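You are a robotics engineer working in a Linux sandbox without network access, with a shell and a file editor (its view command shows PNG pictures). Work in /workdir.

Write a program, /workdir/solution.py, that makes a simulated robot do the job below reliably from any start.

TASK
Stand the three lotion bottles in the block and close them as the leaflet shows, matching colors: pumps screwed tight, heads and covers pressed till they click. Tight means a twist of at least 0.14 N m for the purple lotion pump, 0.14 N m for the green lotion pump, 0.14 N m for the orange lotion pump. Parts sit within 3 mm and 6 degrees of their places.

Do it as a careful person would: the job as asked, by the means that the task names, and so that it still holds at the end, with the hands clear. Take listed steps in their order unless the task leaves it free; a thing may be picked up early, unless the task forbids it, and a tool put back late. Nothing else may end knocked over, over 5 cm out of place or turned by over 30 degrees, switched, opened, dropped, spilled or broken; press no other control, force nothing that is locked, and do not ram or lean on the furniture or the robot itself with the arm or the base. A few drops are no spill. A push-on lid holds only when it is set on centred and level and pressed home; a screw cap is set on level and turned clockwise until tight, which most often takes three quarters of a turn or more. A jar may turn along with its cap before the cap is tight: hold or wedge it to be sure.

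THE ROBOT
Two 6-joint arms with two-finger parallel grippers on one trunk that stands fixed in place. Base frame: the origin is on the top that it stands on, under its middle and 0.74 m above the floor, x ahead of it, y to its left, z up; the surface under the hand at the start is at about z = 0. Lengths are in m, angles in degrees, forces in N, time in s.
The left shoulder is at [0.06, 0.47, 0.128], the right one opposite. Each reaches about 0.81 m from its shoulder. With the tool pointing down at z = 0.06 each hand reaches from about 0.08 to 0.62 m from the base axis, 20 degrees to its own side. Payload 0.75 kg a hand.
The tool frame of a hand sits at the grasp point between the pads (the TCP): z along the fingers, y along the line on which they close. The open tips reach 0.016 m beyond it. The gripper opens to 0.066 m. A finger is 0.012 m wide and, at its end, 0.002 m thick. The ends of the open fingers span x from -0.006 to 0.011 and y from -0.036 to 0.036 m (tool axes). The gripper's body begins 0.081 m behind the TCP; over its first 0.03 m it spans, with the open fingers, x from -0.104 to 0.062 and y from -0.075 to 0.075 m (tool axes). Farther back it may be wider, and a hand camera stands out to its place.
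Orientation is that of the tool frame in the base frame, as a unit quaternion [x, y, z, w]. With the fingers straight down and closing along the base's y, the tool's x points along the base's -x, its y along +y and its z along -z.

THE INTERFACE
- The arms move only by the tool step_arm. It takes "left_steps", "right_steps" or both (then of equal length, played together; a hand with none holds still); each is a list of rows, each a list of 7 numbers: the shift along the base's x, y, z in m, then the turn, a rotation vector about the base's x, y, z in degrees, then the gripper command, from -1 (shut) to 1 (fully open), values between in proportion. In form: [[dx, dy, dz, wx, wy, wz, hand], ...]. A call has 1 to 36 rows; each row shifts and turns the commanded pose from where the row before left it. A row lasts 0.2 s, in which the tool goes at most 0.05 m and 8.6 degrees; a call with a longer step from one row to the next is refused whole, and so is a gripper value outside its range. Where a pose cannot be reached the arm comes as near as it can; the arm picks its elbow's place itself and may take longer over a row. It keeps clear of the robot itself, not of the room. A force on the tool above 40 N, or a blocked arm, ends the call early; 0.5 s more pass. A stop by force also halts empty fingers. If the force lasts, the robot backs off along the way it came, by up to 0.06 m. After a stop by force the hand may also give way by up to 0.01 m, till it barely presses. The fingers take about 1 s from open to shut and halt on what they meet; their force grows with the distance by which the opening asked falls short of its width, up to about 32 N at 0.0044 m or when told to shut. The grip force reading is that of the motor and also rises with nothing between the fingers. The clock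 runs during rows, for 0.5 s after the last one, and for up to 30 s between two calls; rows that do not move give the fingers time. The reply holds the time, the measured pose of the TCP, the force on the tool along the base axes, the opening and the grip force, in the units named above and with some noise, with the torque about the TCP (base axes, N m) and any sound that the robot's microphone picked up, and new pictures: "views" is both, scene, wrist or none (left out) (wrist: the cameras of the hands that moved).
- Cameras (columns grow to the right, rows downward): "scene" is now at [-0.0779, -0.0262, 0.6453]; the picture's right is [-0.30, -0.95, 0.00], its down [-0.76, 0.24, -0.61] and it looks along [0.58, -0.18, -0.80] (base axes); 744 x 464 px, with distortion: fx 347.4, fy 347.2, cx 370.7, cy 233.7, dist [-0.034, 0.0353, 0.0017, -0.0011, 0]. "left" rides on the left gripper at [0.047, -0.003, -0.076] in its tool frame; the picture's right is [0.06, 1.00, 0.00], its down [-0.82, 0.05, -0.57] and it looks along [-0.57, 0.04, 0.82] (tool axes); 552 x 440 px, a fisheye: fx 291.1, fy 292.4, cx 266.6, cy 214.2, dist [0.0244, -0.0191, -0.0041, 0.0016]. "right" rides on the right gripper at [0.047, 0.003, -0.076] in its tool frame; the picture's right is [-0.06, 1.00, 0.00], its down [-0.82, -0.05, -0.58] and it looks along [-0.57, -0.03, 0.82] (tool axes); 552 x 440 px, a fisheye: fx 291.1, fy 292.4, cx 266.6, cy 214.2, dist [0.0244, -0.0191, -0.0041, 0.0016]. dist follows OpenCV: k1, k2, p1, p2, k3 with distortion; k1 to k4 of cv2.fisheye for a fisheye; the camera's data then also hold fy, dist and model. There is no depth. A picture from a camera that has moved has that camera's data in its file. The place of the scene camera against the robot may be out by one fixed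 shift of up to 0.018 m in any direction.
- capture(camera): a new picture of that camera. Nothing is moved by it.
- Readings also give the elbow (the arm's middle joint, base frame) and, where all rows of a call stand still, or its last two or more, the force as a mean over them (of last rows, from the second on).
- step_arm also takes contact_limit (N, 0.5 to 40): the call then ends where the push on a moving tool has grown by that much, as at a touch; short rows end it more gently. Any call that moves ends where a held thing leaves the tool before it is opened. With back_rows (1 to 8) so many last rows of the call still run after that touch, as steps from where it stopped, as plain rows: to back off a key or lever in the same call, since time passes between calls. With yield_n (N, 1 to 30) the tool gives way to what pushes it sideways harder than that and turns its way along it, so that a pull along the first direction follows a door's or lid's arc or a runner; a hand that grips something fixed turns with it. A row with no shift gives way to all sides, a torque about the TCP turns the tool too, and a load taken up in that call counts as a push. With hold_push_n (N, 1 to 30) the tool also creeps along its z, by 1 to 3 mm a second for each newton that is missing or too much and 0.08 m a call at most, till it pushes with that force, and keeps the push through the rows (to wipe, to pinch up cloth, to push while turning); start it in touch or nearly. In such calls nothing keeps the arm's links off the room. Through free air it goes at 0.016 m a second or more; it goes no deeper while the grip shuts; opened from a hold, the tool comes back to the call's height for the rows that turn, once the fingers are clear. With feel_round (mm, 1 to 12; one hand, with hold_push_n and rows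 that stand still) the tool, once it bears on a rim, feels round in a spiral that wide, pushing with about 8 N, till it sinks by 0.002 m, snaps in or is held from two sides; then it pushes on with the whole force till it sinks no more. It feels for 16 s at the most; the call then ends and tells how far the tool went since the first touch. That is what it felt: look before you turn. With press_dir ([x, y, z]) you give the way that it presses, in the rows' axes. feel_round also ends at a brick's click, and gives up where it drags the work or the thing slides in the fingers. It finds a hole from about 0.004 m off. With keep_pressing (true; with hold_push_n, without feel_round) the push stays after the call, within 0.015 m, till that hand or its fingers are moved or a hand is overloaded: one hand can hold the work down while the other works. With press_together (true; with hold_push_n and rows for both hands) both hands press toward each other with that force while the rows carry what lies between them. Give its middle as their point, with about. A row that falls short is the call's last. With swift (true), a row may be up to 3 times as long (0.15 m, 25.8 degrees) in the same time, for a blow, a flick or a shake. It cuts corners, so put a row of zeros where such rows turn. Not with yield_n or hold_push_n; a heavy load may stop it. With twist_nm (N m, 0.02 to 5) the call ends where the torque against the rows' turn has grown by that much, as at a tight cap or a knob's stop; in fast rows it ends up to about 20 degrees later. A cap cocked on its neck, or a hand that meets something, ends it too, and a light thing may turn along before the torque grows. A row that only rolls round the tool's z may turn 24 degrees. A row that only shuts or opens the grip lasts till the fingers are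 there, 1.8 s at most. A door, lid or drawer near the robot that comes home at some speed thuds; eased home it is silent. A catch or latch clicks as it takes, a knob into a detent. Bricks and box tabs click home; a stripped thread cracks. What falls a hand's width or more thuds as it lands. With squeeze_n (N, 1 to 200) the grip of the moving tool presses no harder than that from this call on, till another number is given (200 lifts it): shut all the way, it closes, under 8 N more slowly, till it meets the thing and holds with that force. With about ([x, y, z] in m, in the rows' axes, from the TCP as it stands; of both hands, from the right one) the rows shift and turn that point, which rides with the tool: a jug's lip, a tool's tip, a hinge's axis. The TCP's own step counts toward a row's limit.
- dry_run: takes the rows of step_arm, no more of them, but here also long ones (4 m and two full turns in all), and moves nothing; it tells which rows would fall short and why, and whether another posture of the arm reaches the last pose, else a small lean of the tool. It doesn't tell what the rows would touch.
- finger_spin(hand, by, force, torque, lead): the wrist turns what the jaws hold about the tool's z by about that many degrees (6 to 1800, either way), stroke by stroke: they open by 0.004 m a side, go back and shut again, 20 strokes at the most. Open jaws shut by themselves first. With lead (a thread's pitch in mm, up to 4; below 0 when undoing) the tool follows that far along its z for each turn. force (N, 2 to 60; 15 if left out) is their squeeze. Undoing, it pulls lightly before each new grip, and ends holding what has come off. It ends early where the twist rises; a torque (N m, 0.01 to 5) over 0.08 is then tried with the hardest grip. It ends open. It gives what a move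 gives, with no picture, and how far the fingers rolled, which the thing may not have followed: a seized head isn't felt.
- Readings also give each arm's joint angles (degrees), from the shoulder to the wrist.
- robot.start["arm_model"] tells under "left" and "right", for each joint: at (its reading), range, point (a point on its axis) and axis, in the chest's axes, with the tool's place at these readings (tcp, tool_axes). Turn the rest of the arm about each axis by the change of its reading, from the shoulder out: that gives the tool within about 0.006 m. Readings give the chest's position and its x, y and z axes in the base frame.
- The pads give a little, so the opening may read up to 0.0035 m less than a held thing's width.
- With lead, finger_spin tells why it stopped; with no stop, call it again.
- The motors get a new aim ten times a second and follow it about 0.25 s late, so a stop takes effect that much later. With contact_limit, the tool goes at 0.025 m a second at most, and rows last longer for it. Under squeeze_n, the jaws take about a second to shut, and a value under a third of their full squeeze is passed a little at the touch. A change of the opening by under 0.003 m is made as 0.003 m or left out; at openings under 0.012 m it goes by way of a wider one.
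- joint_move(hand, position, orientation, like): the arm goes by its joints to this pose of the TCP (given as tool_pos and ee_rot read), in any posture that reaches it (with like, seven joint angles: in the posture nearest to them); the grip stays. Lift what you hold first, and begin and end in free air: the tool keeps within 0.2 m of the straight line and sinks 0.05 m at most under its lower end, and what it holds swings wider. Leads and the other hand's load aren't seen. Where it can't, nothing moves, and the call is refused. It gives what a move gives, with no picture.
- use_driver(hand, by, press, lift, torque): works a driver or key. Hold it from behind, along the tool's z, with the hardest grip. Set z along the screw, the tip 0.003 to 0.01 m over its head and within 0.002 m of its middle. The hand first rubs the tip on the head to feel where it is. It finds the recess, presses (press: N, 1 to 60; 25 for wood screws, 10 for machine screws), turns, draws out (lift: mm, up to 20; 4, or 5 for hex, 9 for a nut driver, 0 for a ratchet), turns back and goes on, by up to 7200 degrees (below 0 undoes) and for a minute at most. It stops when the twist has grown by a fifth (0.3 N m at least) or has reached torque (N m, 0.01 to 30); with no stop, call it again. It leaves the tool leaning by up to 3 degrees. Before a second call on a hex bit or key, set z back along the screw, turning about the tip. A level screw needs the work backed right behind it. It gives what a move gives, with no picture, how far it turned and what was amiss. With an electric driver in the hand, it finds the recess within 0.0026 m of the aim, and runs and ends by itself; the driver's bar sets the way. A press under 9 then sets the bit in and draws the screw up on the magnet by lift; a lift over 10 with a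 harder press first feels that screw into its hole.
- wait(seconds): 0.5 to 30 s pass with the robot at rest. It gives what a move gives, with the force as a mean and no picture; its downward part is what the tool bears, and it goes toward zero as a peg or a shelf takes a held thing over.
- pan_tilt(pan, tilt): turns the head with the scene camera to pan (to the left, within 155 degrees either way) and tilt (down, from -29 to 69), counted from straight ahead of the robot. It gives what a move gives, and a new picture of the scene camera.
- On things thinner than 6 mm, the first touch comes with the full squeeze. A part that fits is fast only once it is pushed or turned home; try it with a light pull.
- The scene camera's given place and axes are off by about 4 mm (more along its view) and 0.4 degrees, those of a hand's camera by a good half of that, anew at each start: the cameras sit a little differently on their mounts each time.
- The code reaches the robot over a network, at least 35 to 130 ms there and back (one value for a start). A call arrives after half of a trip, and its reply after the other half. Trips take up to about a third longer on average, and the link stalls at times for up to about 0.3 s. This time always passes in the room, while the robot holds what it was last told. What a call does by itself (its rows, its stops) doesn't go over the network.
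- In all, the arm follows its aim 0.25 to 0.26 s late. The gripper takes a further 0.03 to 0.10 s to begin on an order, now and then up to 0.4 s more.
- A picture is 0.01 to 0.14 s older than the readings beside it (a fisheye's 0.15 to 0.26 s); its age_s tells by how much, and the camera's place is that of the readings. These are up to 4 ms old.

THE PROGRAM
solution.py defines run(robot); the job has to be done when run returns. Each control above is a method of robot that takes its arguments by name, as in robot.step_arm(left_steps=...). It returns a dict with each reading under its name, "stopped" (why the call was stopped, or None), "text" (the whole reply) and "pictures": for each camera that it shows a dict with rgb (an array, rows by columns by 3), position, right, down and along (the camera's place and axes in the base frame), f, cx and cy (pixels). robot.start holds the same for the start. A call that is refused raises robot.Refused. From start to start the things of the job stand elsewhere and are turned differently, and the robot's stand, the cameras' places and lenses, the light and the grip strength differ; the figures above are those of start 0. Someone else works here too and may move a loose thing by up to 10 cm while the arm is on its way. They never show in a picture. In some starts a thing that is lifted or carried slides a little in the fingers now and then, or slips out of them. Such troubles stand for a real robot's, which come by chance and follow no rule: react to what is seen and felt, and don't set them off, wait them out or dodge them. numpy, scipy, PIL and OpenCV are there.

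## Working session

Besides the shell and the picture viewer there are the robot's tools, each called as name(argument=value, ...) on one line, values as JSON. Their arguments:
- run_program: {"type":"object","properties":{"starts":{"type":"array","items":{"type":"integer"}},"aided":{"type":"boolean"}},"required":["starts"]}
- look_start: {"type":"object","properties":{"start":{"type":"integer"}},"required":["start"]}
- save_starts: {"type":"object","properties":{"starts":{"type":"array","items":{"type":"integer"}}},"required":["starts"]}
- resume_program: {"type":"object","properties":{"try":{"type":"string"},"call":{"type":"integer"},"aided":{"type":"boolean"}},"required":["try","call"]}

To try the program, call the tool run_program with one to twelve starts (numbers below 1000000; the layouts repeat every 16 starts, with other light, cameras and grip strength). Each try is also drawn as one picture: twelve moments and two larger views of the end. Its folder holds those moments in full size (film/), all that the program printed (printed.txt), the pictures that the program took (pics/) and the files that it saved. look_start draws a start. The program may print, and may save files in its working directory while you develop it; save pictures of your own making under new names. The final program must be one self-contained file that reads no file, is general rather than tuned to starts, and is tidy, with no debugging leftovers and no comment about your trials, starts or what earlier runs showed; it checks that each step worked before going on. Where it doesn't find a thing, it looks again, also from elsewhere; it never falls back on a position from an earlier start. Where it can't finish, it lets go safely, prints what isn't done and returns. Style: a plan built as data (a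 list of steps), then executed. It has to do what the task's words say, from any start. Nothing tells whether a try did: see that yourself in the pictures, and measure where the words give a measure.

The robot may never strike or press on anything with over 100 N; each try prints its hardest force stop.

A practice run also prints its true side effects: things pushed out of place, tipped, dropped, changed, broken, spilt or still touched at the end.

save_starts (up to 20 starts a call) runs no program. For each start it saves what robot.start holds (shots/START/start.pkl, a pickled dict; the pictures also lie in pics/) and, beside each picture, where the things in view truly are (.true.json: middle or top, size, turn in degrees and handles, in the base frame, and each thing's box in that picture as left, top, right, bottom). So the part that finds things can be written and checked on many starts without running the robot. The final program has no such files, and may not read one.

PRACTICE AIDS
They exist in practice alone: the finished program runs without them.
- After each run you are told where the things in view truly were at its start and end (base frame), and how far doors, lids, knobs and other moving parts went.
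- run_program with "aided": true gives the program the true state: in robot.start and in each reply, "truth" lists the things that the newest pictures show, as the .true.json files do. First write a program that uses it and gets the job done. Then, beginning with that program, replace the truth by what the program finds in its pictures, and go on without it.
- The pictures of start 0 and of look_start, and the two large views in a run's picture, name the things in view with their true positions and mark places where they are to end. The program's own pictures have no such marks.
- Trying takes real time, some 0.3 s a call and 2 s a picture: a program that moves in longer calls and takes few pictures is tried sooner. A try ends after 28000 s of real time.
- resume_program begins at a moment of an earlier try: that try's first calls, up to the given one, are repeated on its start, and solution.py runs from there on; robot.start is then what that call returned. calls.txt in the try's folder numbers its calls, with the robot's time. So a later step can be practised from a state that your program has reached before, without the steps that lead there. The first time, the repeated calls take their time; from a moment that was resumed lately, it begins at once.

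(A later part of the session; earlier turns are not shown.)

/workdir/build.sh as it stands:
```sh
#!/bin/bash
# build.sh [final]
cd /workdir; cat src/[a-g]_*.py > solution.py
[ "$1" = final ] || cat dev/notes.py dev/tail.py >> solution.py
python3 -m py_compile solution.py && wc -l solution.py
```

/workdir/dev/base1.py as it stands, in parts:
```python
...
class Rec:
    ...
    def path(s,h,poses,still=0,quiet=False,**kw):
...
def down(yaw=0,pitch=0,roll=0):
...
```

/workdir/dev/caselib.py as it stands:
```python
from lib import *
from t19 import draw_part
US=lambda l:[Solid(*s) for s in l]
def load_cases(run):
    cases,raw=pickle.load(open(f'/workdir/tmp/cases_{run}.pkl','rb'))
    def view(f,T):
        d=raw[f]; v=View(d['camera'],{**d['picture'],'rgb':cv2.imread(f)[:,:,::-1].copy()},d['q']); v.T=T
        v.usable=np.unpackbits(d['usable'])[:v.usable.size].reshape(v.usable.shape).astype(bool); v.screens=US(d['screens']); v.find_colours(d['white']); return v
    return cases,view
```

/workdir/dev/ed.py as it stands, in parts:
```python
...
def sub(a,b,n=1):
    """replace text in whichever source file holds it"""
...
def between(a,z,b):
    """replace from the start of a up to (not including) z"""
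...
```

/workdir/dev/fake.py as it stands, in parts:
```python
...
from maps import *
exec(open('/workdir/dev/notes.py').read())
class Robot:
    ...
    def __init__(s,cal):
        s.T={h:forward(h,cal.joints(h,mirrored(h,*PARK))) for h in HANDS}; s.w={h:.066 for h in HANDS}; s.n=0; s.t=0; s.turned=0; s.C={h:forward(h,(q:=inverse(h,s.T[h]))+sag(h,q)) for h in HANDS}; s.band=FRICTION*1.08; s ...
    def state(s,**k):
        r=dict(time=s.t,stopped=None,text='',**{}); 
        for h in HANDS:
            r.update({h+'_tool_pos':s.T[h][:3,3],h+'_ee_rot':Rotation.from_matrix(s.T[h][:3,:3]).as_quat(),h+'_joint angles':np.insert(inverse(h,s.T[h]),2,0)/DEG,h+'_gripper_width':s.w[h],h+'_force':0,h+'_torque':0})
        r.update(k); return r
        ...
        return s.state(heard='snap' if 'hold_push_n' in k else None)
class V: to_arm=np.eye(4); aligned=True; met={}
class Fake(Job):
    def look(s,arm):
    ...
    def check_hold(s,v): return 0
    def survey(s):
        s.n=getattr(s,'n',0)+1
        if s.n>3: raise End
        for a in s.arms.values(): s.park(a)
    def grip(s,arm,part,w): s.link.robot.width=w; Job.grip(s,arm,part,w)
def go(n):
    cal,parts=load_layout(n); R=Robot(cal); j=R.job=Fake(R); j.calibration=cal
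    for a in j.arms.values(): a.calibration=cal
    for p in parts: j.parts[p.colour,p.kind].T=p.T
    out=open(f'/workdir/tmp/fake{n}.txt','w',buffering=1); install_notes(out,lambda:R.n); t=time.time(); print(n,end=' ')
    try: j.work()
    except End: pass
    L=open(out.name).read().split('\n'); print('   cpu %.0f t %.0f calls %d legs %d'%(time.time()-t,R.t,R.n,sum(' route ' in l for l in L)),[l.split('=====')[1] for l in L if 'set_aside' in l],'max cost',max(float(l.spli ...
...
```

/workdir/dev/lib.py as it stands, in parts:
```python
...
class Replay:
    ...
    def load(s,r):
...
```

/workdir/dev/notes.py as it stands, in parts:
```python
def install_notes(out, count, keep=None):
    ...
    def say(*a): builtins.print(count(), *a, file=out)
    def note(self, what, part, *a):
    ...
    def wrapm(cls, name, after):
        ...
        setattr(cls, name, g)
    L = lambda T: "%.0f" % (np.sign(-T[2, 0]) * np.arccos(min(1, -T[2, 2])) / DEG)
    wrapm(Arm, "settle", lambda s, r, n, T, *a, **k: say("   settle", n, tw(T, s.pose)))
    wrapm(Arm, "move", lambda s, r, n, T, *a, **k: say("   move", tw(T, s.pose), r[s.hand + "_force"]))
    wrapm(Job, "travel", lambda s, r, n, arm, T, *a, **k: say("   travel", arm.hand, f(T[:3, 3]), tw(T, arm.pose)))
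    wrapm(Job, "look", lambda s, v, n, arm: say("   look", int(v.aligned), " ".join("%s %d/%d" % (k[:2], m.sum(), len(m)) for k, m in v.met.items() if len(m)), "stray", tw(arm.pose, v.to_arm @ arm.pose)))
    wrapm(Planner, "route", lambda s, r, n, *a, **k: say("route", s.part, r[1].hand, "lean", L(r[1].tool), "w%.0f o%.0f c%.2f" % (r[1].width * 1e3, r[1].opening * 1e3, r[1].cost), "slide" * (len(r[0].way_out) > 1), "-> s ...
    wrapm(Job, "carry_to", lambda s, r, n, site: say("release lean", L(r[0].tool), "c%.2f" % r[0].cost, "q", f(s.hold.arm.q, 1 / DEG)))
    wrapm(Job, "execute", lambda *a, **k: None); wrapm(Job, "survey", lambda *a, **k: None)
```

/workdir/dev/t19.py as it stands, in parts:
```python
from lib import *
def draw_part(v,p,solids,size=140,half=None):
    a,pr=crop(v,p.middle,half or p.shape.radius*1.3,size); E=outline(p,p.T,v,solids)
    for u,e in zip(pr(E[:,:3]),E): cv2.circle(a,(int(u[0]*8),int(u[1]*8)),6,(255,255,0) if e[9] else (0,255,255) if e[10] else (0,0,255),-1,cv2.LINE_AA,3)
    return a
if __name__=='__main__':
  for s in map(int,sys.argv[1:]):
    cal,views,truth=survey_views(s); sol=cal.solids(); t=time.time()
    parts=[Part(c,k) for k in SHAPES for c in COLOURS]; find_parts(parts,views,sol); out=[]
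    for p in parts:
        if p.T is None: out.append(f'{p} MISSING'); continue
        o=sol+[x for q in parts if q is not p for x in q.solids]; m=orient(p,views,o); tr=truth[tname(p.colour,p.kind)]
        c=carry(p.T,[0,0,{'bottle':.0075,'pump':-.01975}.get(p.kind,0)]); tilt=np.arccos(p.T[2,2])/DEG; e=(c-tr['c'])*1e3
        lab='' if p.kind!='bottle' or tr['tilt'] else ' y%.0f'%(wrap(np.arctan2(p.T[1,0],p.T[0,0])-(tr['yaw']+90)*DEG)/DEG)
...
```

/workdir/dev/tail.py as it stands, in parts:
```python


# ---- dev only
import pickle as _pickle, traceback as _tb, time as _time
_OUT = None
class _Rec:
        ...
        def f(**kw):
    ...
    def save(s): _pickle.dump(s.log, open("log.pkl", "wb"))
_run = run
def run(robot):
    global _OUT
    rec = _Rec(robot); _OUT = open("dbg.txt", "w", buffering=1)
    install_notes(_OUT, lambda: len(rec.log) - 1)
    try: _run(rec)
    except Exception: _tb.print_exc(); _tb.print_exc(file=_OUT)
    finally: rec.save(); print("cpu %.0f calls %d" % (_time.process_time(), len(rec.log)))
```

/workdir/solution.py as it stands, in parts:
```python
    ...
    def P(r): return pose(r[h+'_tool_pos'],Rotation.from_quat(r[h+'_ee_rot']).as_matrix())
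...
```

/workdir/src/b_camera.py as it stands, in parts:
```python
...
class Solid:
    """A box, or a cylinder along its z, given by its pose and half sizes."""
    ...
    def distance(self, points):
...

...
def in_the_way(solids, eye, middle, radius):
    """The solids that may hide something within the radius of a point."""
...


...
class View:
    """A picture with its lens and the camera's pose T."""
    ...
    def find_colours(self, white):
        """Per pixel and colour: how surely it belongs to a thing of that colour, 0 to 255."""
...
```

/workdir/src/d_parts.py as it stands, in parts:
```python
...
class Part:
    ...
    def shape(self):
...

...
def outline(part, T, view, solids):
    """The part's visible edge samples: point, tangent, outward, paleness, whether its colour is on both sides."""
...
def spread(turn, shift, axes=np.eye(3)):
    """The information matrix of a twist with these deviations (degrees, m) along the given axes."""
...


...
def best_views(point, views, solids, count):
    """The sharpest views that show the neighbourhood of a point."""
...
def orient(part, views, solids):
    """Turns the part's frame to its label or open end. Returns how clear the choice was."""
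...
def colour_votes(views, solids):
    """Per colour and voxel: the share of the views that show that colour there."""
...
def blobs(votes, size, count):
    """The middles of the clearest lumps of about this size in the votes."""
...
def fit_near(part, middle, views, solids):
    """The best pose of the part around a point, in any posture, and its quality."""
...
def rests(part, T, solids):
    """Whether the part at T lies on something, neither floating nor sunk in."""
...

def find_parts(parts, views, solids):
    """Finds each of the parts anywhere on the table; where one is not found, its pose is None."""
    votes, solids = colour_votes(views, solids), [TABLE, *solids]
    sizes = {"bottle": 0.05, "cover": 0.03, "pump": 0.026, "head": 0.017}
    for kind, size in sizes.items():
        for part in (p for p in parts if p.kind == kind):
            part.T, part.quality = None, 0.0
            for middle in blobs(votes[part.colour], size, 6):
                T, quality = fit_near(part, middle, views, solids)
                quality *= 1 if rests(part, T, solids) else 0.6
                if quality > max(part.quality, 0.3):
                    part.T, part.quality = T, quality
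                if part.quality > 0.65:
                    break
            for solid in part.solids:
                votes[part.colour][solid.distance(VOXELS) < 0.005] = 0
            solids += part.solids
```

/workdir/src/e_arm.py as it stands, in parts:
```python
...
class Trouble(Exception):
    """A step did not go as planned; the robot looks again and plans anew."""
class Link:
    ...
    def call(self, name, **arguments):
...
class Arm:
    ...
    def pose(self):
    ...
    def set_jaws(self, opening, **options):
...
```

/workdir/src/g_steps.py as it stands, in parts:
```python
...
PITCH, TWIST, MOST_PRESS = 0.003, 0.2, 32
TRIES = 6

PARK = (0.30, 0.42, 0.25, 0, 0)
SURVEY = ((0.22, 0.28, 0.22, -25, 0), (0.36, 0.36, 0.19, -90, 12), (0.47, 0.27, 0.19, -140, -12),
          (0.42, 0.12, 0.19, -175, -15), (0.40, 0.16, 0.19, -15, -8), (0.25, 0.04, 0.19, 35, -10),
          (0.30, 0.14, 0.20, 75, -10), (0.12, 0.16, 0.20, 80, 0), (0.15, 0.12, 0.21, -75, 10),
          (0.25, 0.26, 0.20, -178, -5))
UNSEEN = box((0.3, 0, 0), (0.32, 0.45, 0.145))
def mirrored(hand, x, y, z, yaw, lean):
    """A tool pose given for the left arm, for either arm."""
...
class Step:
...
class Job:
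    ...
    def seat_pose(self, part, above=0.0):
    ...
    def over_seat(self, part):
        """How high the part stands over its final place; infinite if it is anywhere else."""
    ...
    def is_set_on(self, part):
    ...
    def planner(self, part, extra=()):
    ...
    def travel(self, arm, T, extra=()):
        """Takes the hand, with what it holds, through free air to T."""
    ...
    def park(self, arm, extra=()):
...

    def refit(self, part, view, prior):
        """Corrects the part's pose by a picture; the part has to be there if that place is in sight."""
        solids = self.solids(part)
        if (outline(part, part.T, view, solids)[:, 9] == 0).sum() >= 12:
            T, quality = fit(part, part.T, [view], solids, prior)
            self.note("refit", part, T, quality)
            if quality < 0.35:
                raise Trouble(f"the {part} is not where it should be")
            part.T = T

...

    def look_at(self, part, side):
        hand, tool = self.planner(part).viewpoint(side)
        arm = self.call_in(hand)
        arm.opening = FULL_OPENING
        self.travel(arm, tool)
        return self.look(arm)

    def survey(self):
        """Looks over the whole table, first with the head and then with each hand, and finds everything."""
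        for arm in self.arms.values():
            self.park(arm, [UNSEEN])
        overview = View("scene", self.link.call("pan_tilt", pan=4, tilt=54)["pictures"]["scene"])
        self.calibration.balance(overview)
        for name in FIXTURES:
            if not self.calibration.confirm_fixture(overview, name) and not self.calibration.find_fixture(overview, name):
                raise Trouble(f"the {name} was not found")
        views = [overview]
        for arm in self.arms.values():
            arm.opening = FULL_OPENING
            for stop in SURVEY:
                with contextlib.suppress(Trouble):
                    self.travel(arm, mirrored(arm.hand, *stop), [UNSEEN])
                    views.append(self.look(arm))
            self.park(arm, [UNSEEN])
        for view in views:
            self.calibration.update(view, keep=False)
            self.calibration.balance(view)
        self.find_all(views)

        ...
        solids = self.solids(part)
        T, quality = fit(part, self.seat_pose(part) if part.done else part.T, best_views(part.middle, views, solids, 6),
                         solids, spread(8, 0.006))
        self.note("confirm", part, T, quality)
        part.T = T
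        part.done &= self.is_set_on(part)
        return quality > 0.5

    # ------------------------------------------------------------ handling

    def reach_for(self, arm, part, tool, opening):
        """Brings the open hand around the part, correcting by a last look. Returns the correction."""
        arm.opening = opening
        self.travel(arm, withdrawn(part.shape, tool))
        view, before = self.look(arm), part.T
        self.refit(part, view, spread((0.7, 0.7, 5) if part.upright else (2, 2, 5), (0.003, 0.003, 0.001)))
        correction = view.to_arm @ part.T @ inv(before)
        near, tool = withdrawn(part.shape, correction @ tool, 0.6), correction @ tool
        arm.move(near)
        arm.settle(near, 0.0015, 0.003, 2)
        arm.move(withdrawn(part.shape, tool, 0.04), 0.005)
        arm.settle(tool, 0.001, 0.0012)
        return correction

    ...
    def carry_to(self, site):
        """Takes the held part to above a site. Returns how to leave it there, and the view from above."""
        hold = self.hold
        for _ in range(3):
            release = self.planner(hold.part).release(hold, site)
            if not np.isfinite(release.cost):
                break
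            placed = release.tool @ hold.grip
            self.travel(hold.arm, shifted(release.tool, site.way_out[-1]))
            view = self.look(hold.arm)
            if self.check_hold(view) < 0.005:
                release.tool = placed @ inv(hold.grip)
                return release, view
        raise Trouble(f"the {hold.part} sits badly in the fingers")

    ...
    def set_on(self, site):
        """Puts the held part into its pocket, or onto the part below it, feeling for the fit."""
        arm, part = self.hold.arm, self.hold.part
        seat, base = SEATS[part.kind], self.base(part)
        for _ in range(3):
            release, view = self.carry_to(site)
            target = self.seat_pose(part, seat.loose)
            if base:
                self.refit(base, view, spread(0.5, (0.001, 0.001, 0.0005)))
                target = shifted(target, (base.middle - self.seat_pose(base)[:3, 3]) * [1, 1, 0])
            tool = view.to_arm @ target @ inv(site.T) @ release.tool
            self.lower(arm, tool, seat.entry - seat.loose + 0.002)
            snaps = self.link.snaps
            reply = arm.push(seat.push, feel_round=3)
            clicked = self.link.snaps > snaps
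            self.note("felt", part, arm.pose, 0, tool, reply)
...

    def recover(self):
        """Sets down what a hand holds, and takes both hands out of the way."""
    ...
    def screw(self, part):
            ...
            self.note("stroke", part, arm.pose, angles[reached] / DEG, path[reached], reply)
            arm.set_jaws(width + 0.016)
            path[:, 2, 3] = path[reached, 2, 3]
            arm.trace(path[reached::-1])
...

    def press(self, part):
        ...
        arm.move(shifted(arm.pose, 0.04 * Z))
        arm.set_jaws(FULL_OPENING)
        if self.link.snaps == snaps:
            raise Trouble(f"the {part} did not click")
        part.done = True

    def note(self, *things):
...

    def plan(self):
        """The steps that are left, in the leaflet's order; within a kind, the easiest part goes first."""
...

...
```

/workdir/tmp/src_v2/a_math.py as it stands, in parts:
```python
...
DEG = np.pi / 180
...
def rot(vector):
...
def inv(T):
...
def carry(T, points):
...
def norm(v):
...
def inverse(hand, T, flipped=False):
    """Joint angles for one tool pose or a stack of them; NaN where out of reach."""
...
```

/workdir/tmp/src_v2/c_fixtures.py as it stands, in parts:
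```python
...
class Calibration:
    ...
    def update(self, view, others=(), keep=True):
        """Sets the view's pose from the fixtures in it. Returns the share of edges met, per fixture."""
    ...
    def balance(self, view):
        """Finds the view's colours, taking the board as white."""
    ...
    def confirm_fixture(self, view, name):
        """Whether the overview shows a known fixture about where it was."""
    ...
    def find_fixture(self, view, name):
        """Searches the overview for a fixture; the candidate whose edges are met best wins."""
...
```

```bash
cd /workdir/dev && python3 - <<'E'
from ed import *
between('    def refit(self, part, view, prior):','    def look_at(','''    def watch(self, arm):
        """Takes a picture, in which block and rack have to be where they were."""
        view = self.look(arm)
        for name in ("block", "rack"):
            if len(view.met[name]) >= 40 and view.met[name].mean() < 0.25:
                raise Trouble(f"the {name} is not where it was")
        return view

    def refit(self, part, view, prior):
        """Corrects the part's pose by a picture; the part has to be there if that place is in plain sight."""
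        solids = self.solids(part)
        T, quality = fit(part, part.T, [view], solids, prior)
        self.note("refit", part, T, quality)
        if quality > 0.33:
            part.T = T
        elif (outline(part, part.T, view, solids)[:, 9:11] == 0).all(1).sum() >= 12:
            raise Trouble(f"the {part} is not where it should be")

    def check_hold(self, view):
        """Measures how the part sits in the fingers. Returns how far it has slid, at its ends."""
        hold, part = self.hold, self.hold.part
        if abs(hold.arm.width + 0.001 - hold.width) > 0.004:
            raise Trouble(f"the {part} is not in the fingers")
        tool, pads, solids = inv(view.to_arm) @ hold.arm.pose, pose((PAD_MIDDLE, 0, 0.01)), self.solids(part)

        def fit_from(slide, turn, shift):
            prior = spread((1, turn, 1), (shift, 0.0006, shift), tool[:3, :3])
            return fit(part, tool @ pads @ slide @ inv(pads) @ hold.grip, [view], solids, prior)

        T, quality = fit_from(np.eye(4), 3, 0.002)
        self.note("hold", part, T, quality, tool @ hold.grip)
        if quality < 0.55:
            slides = [pose(shift, rot(Y * turn * DEG)) for turn in (0, -12, 12, -25, 25, -45, 45, -70, 70)
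                      for shift in 0.006 * np.array([0 * Z, Z, X, -X])]
            slid, better = max((fit_from(slide, 6, 0.003) for slide in slides), key=lambda f: f[1])
            self.note("hold", part, slid, better, tool @ hold.grip)
            T = slid if better > max(quality + 0.15, 0.42) else T if quality > 0.3 else tool @ hold.grip
        ends = np.outer([part.shape.bottom, part.shape.top], Z)
        before, hold.grip = hold.grip, inv(tool) @ T
        return norm(carry(hold.grip, ends) - carry(before, ends)).max()

''')
between('    def survey(self):','    # ------------------------------------------------------------ handling','''    def survey(self, anew):
        """Looks over the whole table with the head, then with each hand; `anew` shifts the viewpoints."""
        for arm in self.arms.values():
            self.park(arm, [UNSEEN])
        pan = 4 + anew * self.chance.uniform(-4, 4)
        overview = View("scene", self.link.call("pan_tilt", pan=pan, tilt=54)["pictures"]["scene"])
        self.calibration.balance(overview)
        for name in FIXTURES:
            if not self.calibration.confirm_fixture(overview, name) and not self.calibration.find_fixture(overview, name):
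                raise Trouble(f"the {name} was not found")
        views = [overview]
        for arm in self.arms.values():
            arm.opening = FULL_OPENING
            for stop in SURVEY + anew * self.chance.uniform(-1, 1, SURVEY.shape) * [0.025, 0.04, 0, 12, 4]:
                with contextlib.suppress(Trouble):
                    self.travel(arm, mirrored(arm.hand, *stop), [UNSEEN])
                    views.append(self.look(arm))
            self.park(arm, [UNSEEN])
        for view in views:
            self.calibration.update(view, keep=False)
            self.calibration.balance(view)
        self.find(self.review(views), views)

    def review(self, views):
        """Confirms the parts that are known, from the top of each bottle down. Returns the others."""
        lost = []
        for colour in COLOURS:
            capped = False
            for part in (self.parts[colour, kind] for kind in reversed(SHAPES)):
                if not (capped and part.done) and not self.confirm(part, views):
                    part.T, part.done = None, False
                    lost.append(part)
                capped |= self.is_set_on(part)
        return lost

    def confirm(self, part, views):
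        """Whether the part is still about where it was last; refines its pose."""
        if part.T is None:
            return False
        solids = self.solids(part)
        T, quality = fit(part, part.T, best_views(part.middle, views, solids, 6), solids, spread(8, 0.006))
        self.note("confirm", part, T, quality)
        part.T = T
        part.done &= self.is_set_on(part)
        return quality > (0.4 if part.done else 0.5)

    def find(self, parts, views):
        """Searches for the parts, and looks closely at those whose label or open end is in doubt."""
        find_parts({part: self.seat_pose(part, SEATS[part.kind].loose) for part in parts}, views, self.solids())
        for part in (p for p in parts if p.T is not None):
            faces = [-Z, Z] if part.shape.round else [-X, X, -Y, Y]
            for side in [part.T[:3, :3] @ face for face in faces]:
                if orient(part, views, self.solids(part)) < 0.6 and side[2] > -0.5:
                    with contextlib.suppress(Trouble):
                        views.append(self.look_at(part, side))
            self.note("found", part, part.T, part.quality, orient(part, views, self.solids(part)))

''')
sub('''SURVEY = ((0.22, 0.28, 0.22, -25, 0), (0.36, 0.36, 0.19, -90, 12), (0.47, 0.27, 0.19, -140, -12),
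          (0.42, 0.12, 0.19, -175, -15), (0.40, 0.16, 0.19, -15, -8), (0.25, 0.04, 0.19, 35, -10),
          (0.30, 0.14, 0.20, 75, -10), (0.12, 0.16, 0.20, 80, 0), (0.15, 0.12, 0.21, -75, 10),
          (0.25, 0.26, 0.20, -178, -5))''','''SURVEY = np.array([(0.22, 0.28, 0.22, -25, 0), (0.36, 0.36, 0.19, -90, 12), (0.47, 0.27, 0.19, -140, -12),
                   (0.42, 0.12, 0.19, -175, -15), (0.40, 0.16, 0.19, -15, -8), (0.25, 0.04, 0.19, 35, -10),
                   (0.30, 0.14, 0.20, 75, -10), (0.12, 0.16, 0.20, 80, 0), (0.15, 0.12, 0.21, -75, 10),
                   (0.25, 0.26, 0.20, -178, -5)])''')
between('def find_parts(','ZZZZ' and None,'''def find_parts(seats, views, solids):
    """Finds each part on its seat or anywhere on the table; where one is not found, its pose is None."""
    votes, solids = colour_votes(views, solids), [TABLE, *solids]
    sizes = {"bottle": 0.05, "cover": 0.03, "pump": 0.026, "head": 0.017}
    for kind, size in sizes.items():
        for part in (p for p in seats if p.kind == kind):
            seated = best_views(seats[part][:3, 3], views, solids, 6)
            part.T, part.quality = fit(part, seats[part], seated, solids, spread(8, 0.005))
            if part.quality < 0.5:
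                part.T, part.quality = None, 0.0
            for middle in blobs(votes[part.colour], size, 6):
                if part.quality > 0.65:
                    break
                T, quality = fit_near(part, middle, views, solids)
                quality *= 1 if rests(part, T, solids) else 0.6
                if quality > max(part.quality, 0.3):
                    part.T, part.quality = T, quality
            for solid in part.solids:
                votes[part.colour][solid.distance(VOXELS) < 0.005] = 0
            solids += part.solids
''')
sub('''        view, before = self.look(arm), part.T''','''        view, before = self.watch(arm), part.T''')
sub('''            view = self.look(hold.arm)
            if self.check_hold''','''            view = self.watch(hold.arm)
            if self.check_hold''')
sub('''        seat, base = SEATS[part.kind], self.base(part)
        for _ in range(3):''','''        seat, base, snaps = SEATS[part.kind], self.base(part), self.link.snaps
        for _ in range(3):''')
sub('''            snaps = self.link.snaps
            reply = arm.push''','''            reply = arm.push''')
sub('''        arm.set_jaws(FULL_OPENING)
        if self.link.snaps == snaps:
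            raise Trouble(f"the {part} did not click")
''','''        arm.set_jaws(FULL_OPENING)
        self.refit(part, self.look(arm), spread(1, (0.0007, 0.0007, 0.006)))
        if self.link.snaps == snaps and self.over_seat(part) > 0.0012:
            raise Trouble(f"the {part} did not click")
''')
sub('''            arm.set_jaws(width + 0.016)
            path[:, 2, 3]''','''            arm.set_jaws(width + 0.016)
            path[:, 2, 3]''')
between('    def plan(self):','def run(robot):','''    def is_due(self, part):
        """Whether the part is still to be done, and neither it nor a part below it has been given up."""
        base = self.base(part)
        return not part.done and part.failures < TRIES and (base is None or base.done or self.is_due(base))

    def plan(self):
        """The steps that are left, in the leaflet's order; within a kind, the easiest part goes first."""
        steps = [Step("set_aside", part) for part in self.in_the_way() if part.failures < 2]
        for kind, actions in RECIPE:
            parts = [p for p in self.parts.values() if p.kind == kind and self.is_due(p)]
            parts.sort(key=lambda p: (p.failures, 9 if p.T is None else self.planner(p).difficulty))
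            steps += [Step(action, part) for part in parts for action in actions]
        return steps

    def execute(self, steps):
        for step in steps:
            try:
                if step.part.T is None:
                    raise Trouble(f"the {step.part} was not found")
                self.note("step", step.part, step.action)
                getattr(self, step.action)(step.part)
            except Trouble:
                step.part.failures += 1
                raise

    def work(self):
        """Looks, plans and acts until a last look shows that nothing is left to do."""
        for attempt in range(ROUNDS):
            try:
                self.survey(anew=attempt > 0)
                steps = self.plan()
                if not steps:
                    break
                self.execute(steps)
            except Trouble as trouble:
                print(f"Looking again: {trouble}.")
                self.recover()
        for arm in self.arms.values():
            with contextlib.suppress(Trouble):
                self.park(arm)
        left = [str(part) for part in self.parts.values() if not part.done]
        print("Not done: " + ", ".join(left) + "." if left else "All three bottles are closed.")


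''')
sub('TRIES = 6\n','TRIES, ROUNDS = 6, 8\n')
E
python3 - <<'E'
s=open('/workdir/dev/tail.py').read()
s=s.replace('''    try: _run(rec)
''','''    cases, raw = [], {}
    count = {c: len([1 for p in [robot.start] if c in p["pictures"]]) for c in ("left", "right", "scene")}
    _init, _fit = View.__init__, fit
    def init(s, c, p, q=None):
        _init(s, c, p, q); s.key = (c, sum(c in r.get("pictures", {}) for _, _, r in rec.log) - 1); s.picture = {k: v for k, v in p.items() if k != "rgb"}
    View.__init__ = init
    S = lambda l: [(s.T, s.half, s.round, s.colour) for s in l]
    def V(v):
        raw[v.key] = dict(camera=v.camera, picture=v.picture, q=v.q, usable=_zlib.compress(np.packbits(v.usable).tobytes()), white=v.white, screens=S(v.screens)); return v.key, v.T
    def fit2(part, T, vs, solids, prior, *a):
        r = _fit(part, T, vs, solids, prior, *a); f = _sys._getframe(1).f_code.co_name
        if f in ("refit", "confirm") or f == "fit_from" and _sys._getframe(2).f_code.co_name == "check_hold":
            cases.append(dict(call=len(rec.log) - 1, what=f, colour=part.colour, kind=part.kind, T=T, views=[V(v) for v in vs], solids=S(solids), prior=prior, result=r))
        return r
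    globals()["fit"] = fit2
    states = []
    def keep(job, what, part, *a):
        if what == "step": states.append((len(rec.log) - 1, a[0], str(part), job.calibration.x.copy(), job.calibration.P.astype(np.float32), [(p.colour, p.kind, p.T, p.done) for p in job.parts.values()]))
    install_notes(_OUT, lambda: len(rec.log) - 1, keep)
    try: _run(rec)
''').replace('    install_notes(_OUT, lambda: len(rec.log) - 1)\n','').replace('finally: rec.save();','finally: rec.save(); _pickle.dump((cases, raw, states), open("cases.pkl", "wb"));').replace('time as _time','time as _time, sys as _sys, zlib as _zlib')
open('/workdir/dev/tail.py','w').write(s)
open('/workdir/dev/caselib.py','w').write('''from lib import *
from t19 import draw_part
import zlib
US=lambda l:[Solid(*s) for s in l]
def rundir(run): return glob.glob(f'/workdir/runs/{run}*')[0]
def load_cases(run):
    d=rundir(run); cases,raw,states=pickle.load(open(d+'/cases.pkl','rb'))
    files={c:sorted(glob.glob(d+f'/pics/*_{c}.png'),key=lambda f:int(os.path.basename(f).split('_')[0])) for c in('left','right','scene')}
    def view(key,T):
        d=raw[key]; v=View(d['camera'],{**d['picture'],'rgb':cv2.imread(files[key[0]][key[1]])[:,:,::-1].copy()},d['q']); v.T=T
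        v.usable=np.unpackbits(np.frombuffer(zlib.decompress(d['usable']),np.uint8))[:v.usable.size].reshape(v.usable.shape).astype(bool); v.screens=US(d['screens']); v.find_colours(d['white']); return v
    return cases,view,states
''')
s=open('/workdir/dev/notes.py').read()
s=s.replace('''    wrapm(Job, "execute", lambda *a, **k: None); wrapm(Job, "survey", lambda *a, **k: None)''','''    wrapm(Job, "execute", lambda *a, **k: None); wrapm(Job, "survey", lambda *a, **k: say("##### surveyed"))''')
open('/workdir/dev/notes.py','w').write(s)
s=open('/workdir/dev/fake.py').read()
s=s.replace("def survey(s):","def survey(s,anew):").replace("class V: to_arm=np.eye(4); aligned=True; met={}","class V: to_arm=np.eye(4); aligned=True; met={'block':[],'rack':[]}")
s=s.replace("h+'_force':0,h+'_torque':0})","h+'_force':0,h+'_torque':np.zeros(3),h+'_mean force':np.zeros(3)})").replace("s.band=FRICTION*1.08","s.band=FRICTION*1.0")
s=s.replace("def go(n):","""def _lead(a):
    R=a.link.robot; q=inverse(a.hand,R.T[a.hand]); return inverse(a.hand,R.C[a.hand])-q-sag(a.hand,q)
Arm.lead=_lead
def go(n):""")
open('/workdir/dev/fake.py','w').write(s)
E
cd /workdir; ./build.sh; cd dev; python3 fake.py 13 0
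```

```text
2029 solution.py
13 All three bottles are closed.
   cpu 6 t 680 calls 271 legs 12 [] max cost 0.25
0 All three bottles are closed.
   cpu 17 t 688 calls 276 legs 13 [] max cost 0.56
```

run_program(starts=[13,0], aided=true)

```text
start 13: the program ran to its end; ended at 1853 s after 707 calls; force stops 0; side effects: none; picture: runs/023_start13/film.png
truly, at the start (base frame, m): capping block middle [0.316, 0.075, 0.027], turned -89.0 degrees; purple lotion bottle middle [0.433, 0.201, 0.053], turned 82.0 degrees; green lotion bottle middle [0.226, 0.248, 0.053], turned 79.0 degrees; orange lotion bottle middle [0.337, 0.264, 0.053], turned -160.0 degrees; purple lotion pump middle [0.168, -0.184, 0.025], turned -129.0 degrees; purple pump head middle [0.23, 0.074, 0.019], turned 78.0 degrees; purple pump cover middle [0.448, -0.219, 0.027], turned 76.0 degrees; green lotion pump middle [0.407, 0.057, 0.025], turned -169.0 degrees; green pump head middle [0.179, 0.324, 0.019], turned -148.0 degrees; green pump cover middle [0.311, -0.227, 0.028], turned -104.0 degrees; orange lotion pump middle [0.336, -0.11, 0.066], turned -90.0 degrees; orange pump head middle [0.195, -0.017, 0.019], turned 73.0 degrees; orange pump cover middle [0.176, -0.294, 0.018], turned 4.0 degrees; pump rack middle [0.336, -0.11, 0.043], turned -90.0 degrees; white prep board middle [0.326, 0.09, 0.005], turned -90.0 degrees; capping leaflet middle [0.593, 0.09, 0.133], turned -90.0 degrees
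truly, at the end (base frame, m): capping block middle [0.316, 0.073, 0.027], turned -88.0 degrees; purple lotion bottle middle [0.322, 0.158, 0.063], turned -88.0 degrees; green lotion bottle middle [0.324, 0.073, 0.063], turned -88.0 degrees; orange lotion bottle middle [0.327, -0.011, 0.063], turned -88.0 degrees; purple lotion pump middle [0.322, 0.158, 0.081], turned 66.0 degrees; purple pump cover middle [0.322, 0.158, 0.127], turned 122.0 degrees; green lotion pump middle [0.324, 0.073, 0.081], turned 28.0 degrees; green pump cover middle [0.325, 0.073, 0.127], turned -114.0 degrees; orange lotion pump middle [0.327, -0.011, 0.081], turned 93.0 degrees; orange pump cover middle [0.327, -0.011, 0.127], turned -85.0 degrees; guest towel middle [0.295, -0.402, 0.019], its own corners [[0.241, -0.296, 0.003], [0.224, -0.432, 0.02], [0.186, -0.512, 0.007], [0.307, -0.305, 0.037]], 33% lying open; pump rack middle [0.337, -0.11, 0.043], turned -90.0 degrees; white prep board middle [0.327, 0.09, 0.005], turned -90.0 degrees
Looking again: the hand could not be brought into place.
Looking again: the purple cover sits badly in the fingers.
All three bottles are closed.
cpu 84 calls 708

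start 0: the program ran to its end; ended at 1823 s after 637 calls; force stops 0; side effects: none; picture: runs/023_start0/film.png
truly, at the start (base frame, m): capping block middle [0.346, -0.01, 0.027], turned -90.0 degrees; purple lotion bottle middle [0.354, 0.173, 0.053], turned 0.0 degrees; green lotion bottle middle [0.25, 0.14, 0.053], turned 152.0 degrees; orange lotion bottle middle [0.455, 0.184, 0.053], turned 101.0 degrees; purple lotion pump middle [0.166, -0.206, 0.025], turned -126.0 degrees; purple pump head middle [0.206, -0.121, 0.019], turned 6.0 degrees; purple pump cover middle [0.508, -0.35, 0.015], turned -123.0 degrees; green lotion pump middle [0.429, -0.111, 0.025], turned -112.0 degrees; green pump head middle [0.187, 0.158, 0.019], turned 15.0 degrees; green pump cover middle [0.34, -0.339, 0.028], turned -132.0 degrees; orange lotion pump middle [0.336, -0.21, 0.066], turned -90.0 degrees; orange pump head middle [0.26, -0.088, 0.019], turned 154.0 degrees; orange pump cover middle [0.076, -0.173, 0.018], turned -45.0 degrees; white prep board middle [0.326, -0.01, 0.005], turned -90.0 degrees; pump rack middle [0.336, -0.21, 0.043], turned -90.0 degrees; capping leaflet middle [0.599, -0.013, 0.133], turned -89.0 degrees
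truly, at the end (base frame, m): capping block middle [0.35, -0.001, 0.027], turned -91.0 degrees; purple lotion bottle middle [0.365, 0.09, 0.076], turned -90.0 degrees; green lotion bottle middle [0.359, -0.001, 0.063], turned -91.0 degrees; orange lotion bottle middle [0.357, -0.086, 0.063], turned -91.0 degrees; purple lotion pump middle [0.368, 0.093, 0.094], turned 136.0 degrees; purple pump head middle [0.206, -0.121, 0.019], turned 6.0 degrees; purple pump cover middle [0.508, -0.35, 0.015], turned -123.0 degrees; green lotion pump middle [0.359, -0.001, 0.081], turned -20.0 degrees; green pump head middle [0.187, 0.158, 0.019], turned 15.0 degrees; green pump cover middle [0.34, -0.339, 0.028], turned -132.0 degrees; orange lotion pump middle [0.357, -0.086, 0.081], turned 99.0 degrees; orange pump head middle [0.26, -0.088, 0.019], turned 154.0 degrees; orange pump cover middle [0.076, -0.173, 0.018], turned -45.0 degrees; guest towel middle [0.296, -0.503, 0.019], its own corners [[0.24, -0.394, 0.003], [0.224, -0.532, 0.019], [0.186, -0.612, 0.007], [0.314, -0.406, 0.05]], 33% lying open; pump rack middle [0.336, -0.21, 0.043], turned -90.0 degrees
Looking again: the purple pump is not where it should be.
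Looking again: the left arm was stopped: stopped in row 2 (left hand): the held thing left the tool; the commanded pose is now the measured one.
Looking again: the purple bottle was not found.
Looking again: the purple bottle was not found.
Looking again: the purple bottle was not found.
Looking again: the purple bottle was not found.
Looking again: the purple bottle was not found.
Looking again: the purple bottle was not found.
Not done: purple bottle, purple pump, purple head, green head, orange head, purple cover, green cover, orange cover.
cpu 172 calls 638
```

```bash
cd /workdir && cat > dev/dbg.sh <<'E'
#!/bin/bash
# dbg.sh RUN FROM TO : log lines between two calls, without survey noise
awk -v a=$2 -v b=$3 '$1>=a && $1<=b' /workdir/runs/$1*/dbg.txt | cut -c1-${4:-190}
E
chmod +x dev/dbg.sh; grep -n -e trouble -e "=====" -e "#####" runs/023_start0/dbg.txt | cut -c1-150 | head -30;  grep -n -e trouble runs/023_start13/dbg.txt | cut -c1-150
```

```text
61:56 ##### surveyed
62:56 t173 ===== place green bottle
86:82 t241 ===== place orange bottle
110:110 t314 ===== place purple bottle
136:132 t376 ===== place orange pump
164:153 t435 ===== screw orange pump
182:183 t512 ===== place green pump
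207:203 t574 ===== screw green pump
227:250 t672 ===== place purple pump
250:272    trouble in execute : the purple pump is not where it should be
274:298    trouble in travel : the right arm has no free way
287:311    trouble in travel : the right arm has no free way
303:317 ##### surveyed
304:317 t855 ===== place purple pump
330:340 t924 ===== screw purple pump
342:363    trouble in execute : the left arm was stopped: stopped in row 2 (left hand): the held thing left the tool; the commanded pose is now the me
397:413 ##### surveyed
398:413    trouble in execute : the purple bottle was not found
399:414    trouble in travel : the left arm has no free way
448:459 ##### surveyed
449:459    trouble in execute : the purple bottle was not found
450:460    trouble in travel : the left arm has no free way
470:482    trouble in travel : the right arm has no free way
498:503 ##### surveyed
499:503    trouble in execute : the purple bottle was not found
535:543    trouble in travel : the right arm has no free way
549:549 ##### surveyed
550:549    trouble in execute : the purple bottle was not found
565:566    trouble in travel : the left arm has no free way
571:572    trouble in travel : the right arm has no free way
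107:100    trouble in settle : the hand could not be brought into place
108:100    trouble in execute : the hand could not be brought into place
473:494    trouble in carry_to : the purple cover sits badly in the fingers
474:494    trouble in execute : the purple cover sits badly in the fingers
```

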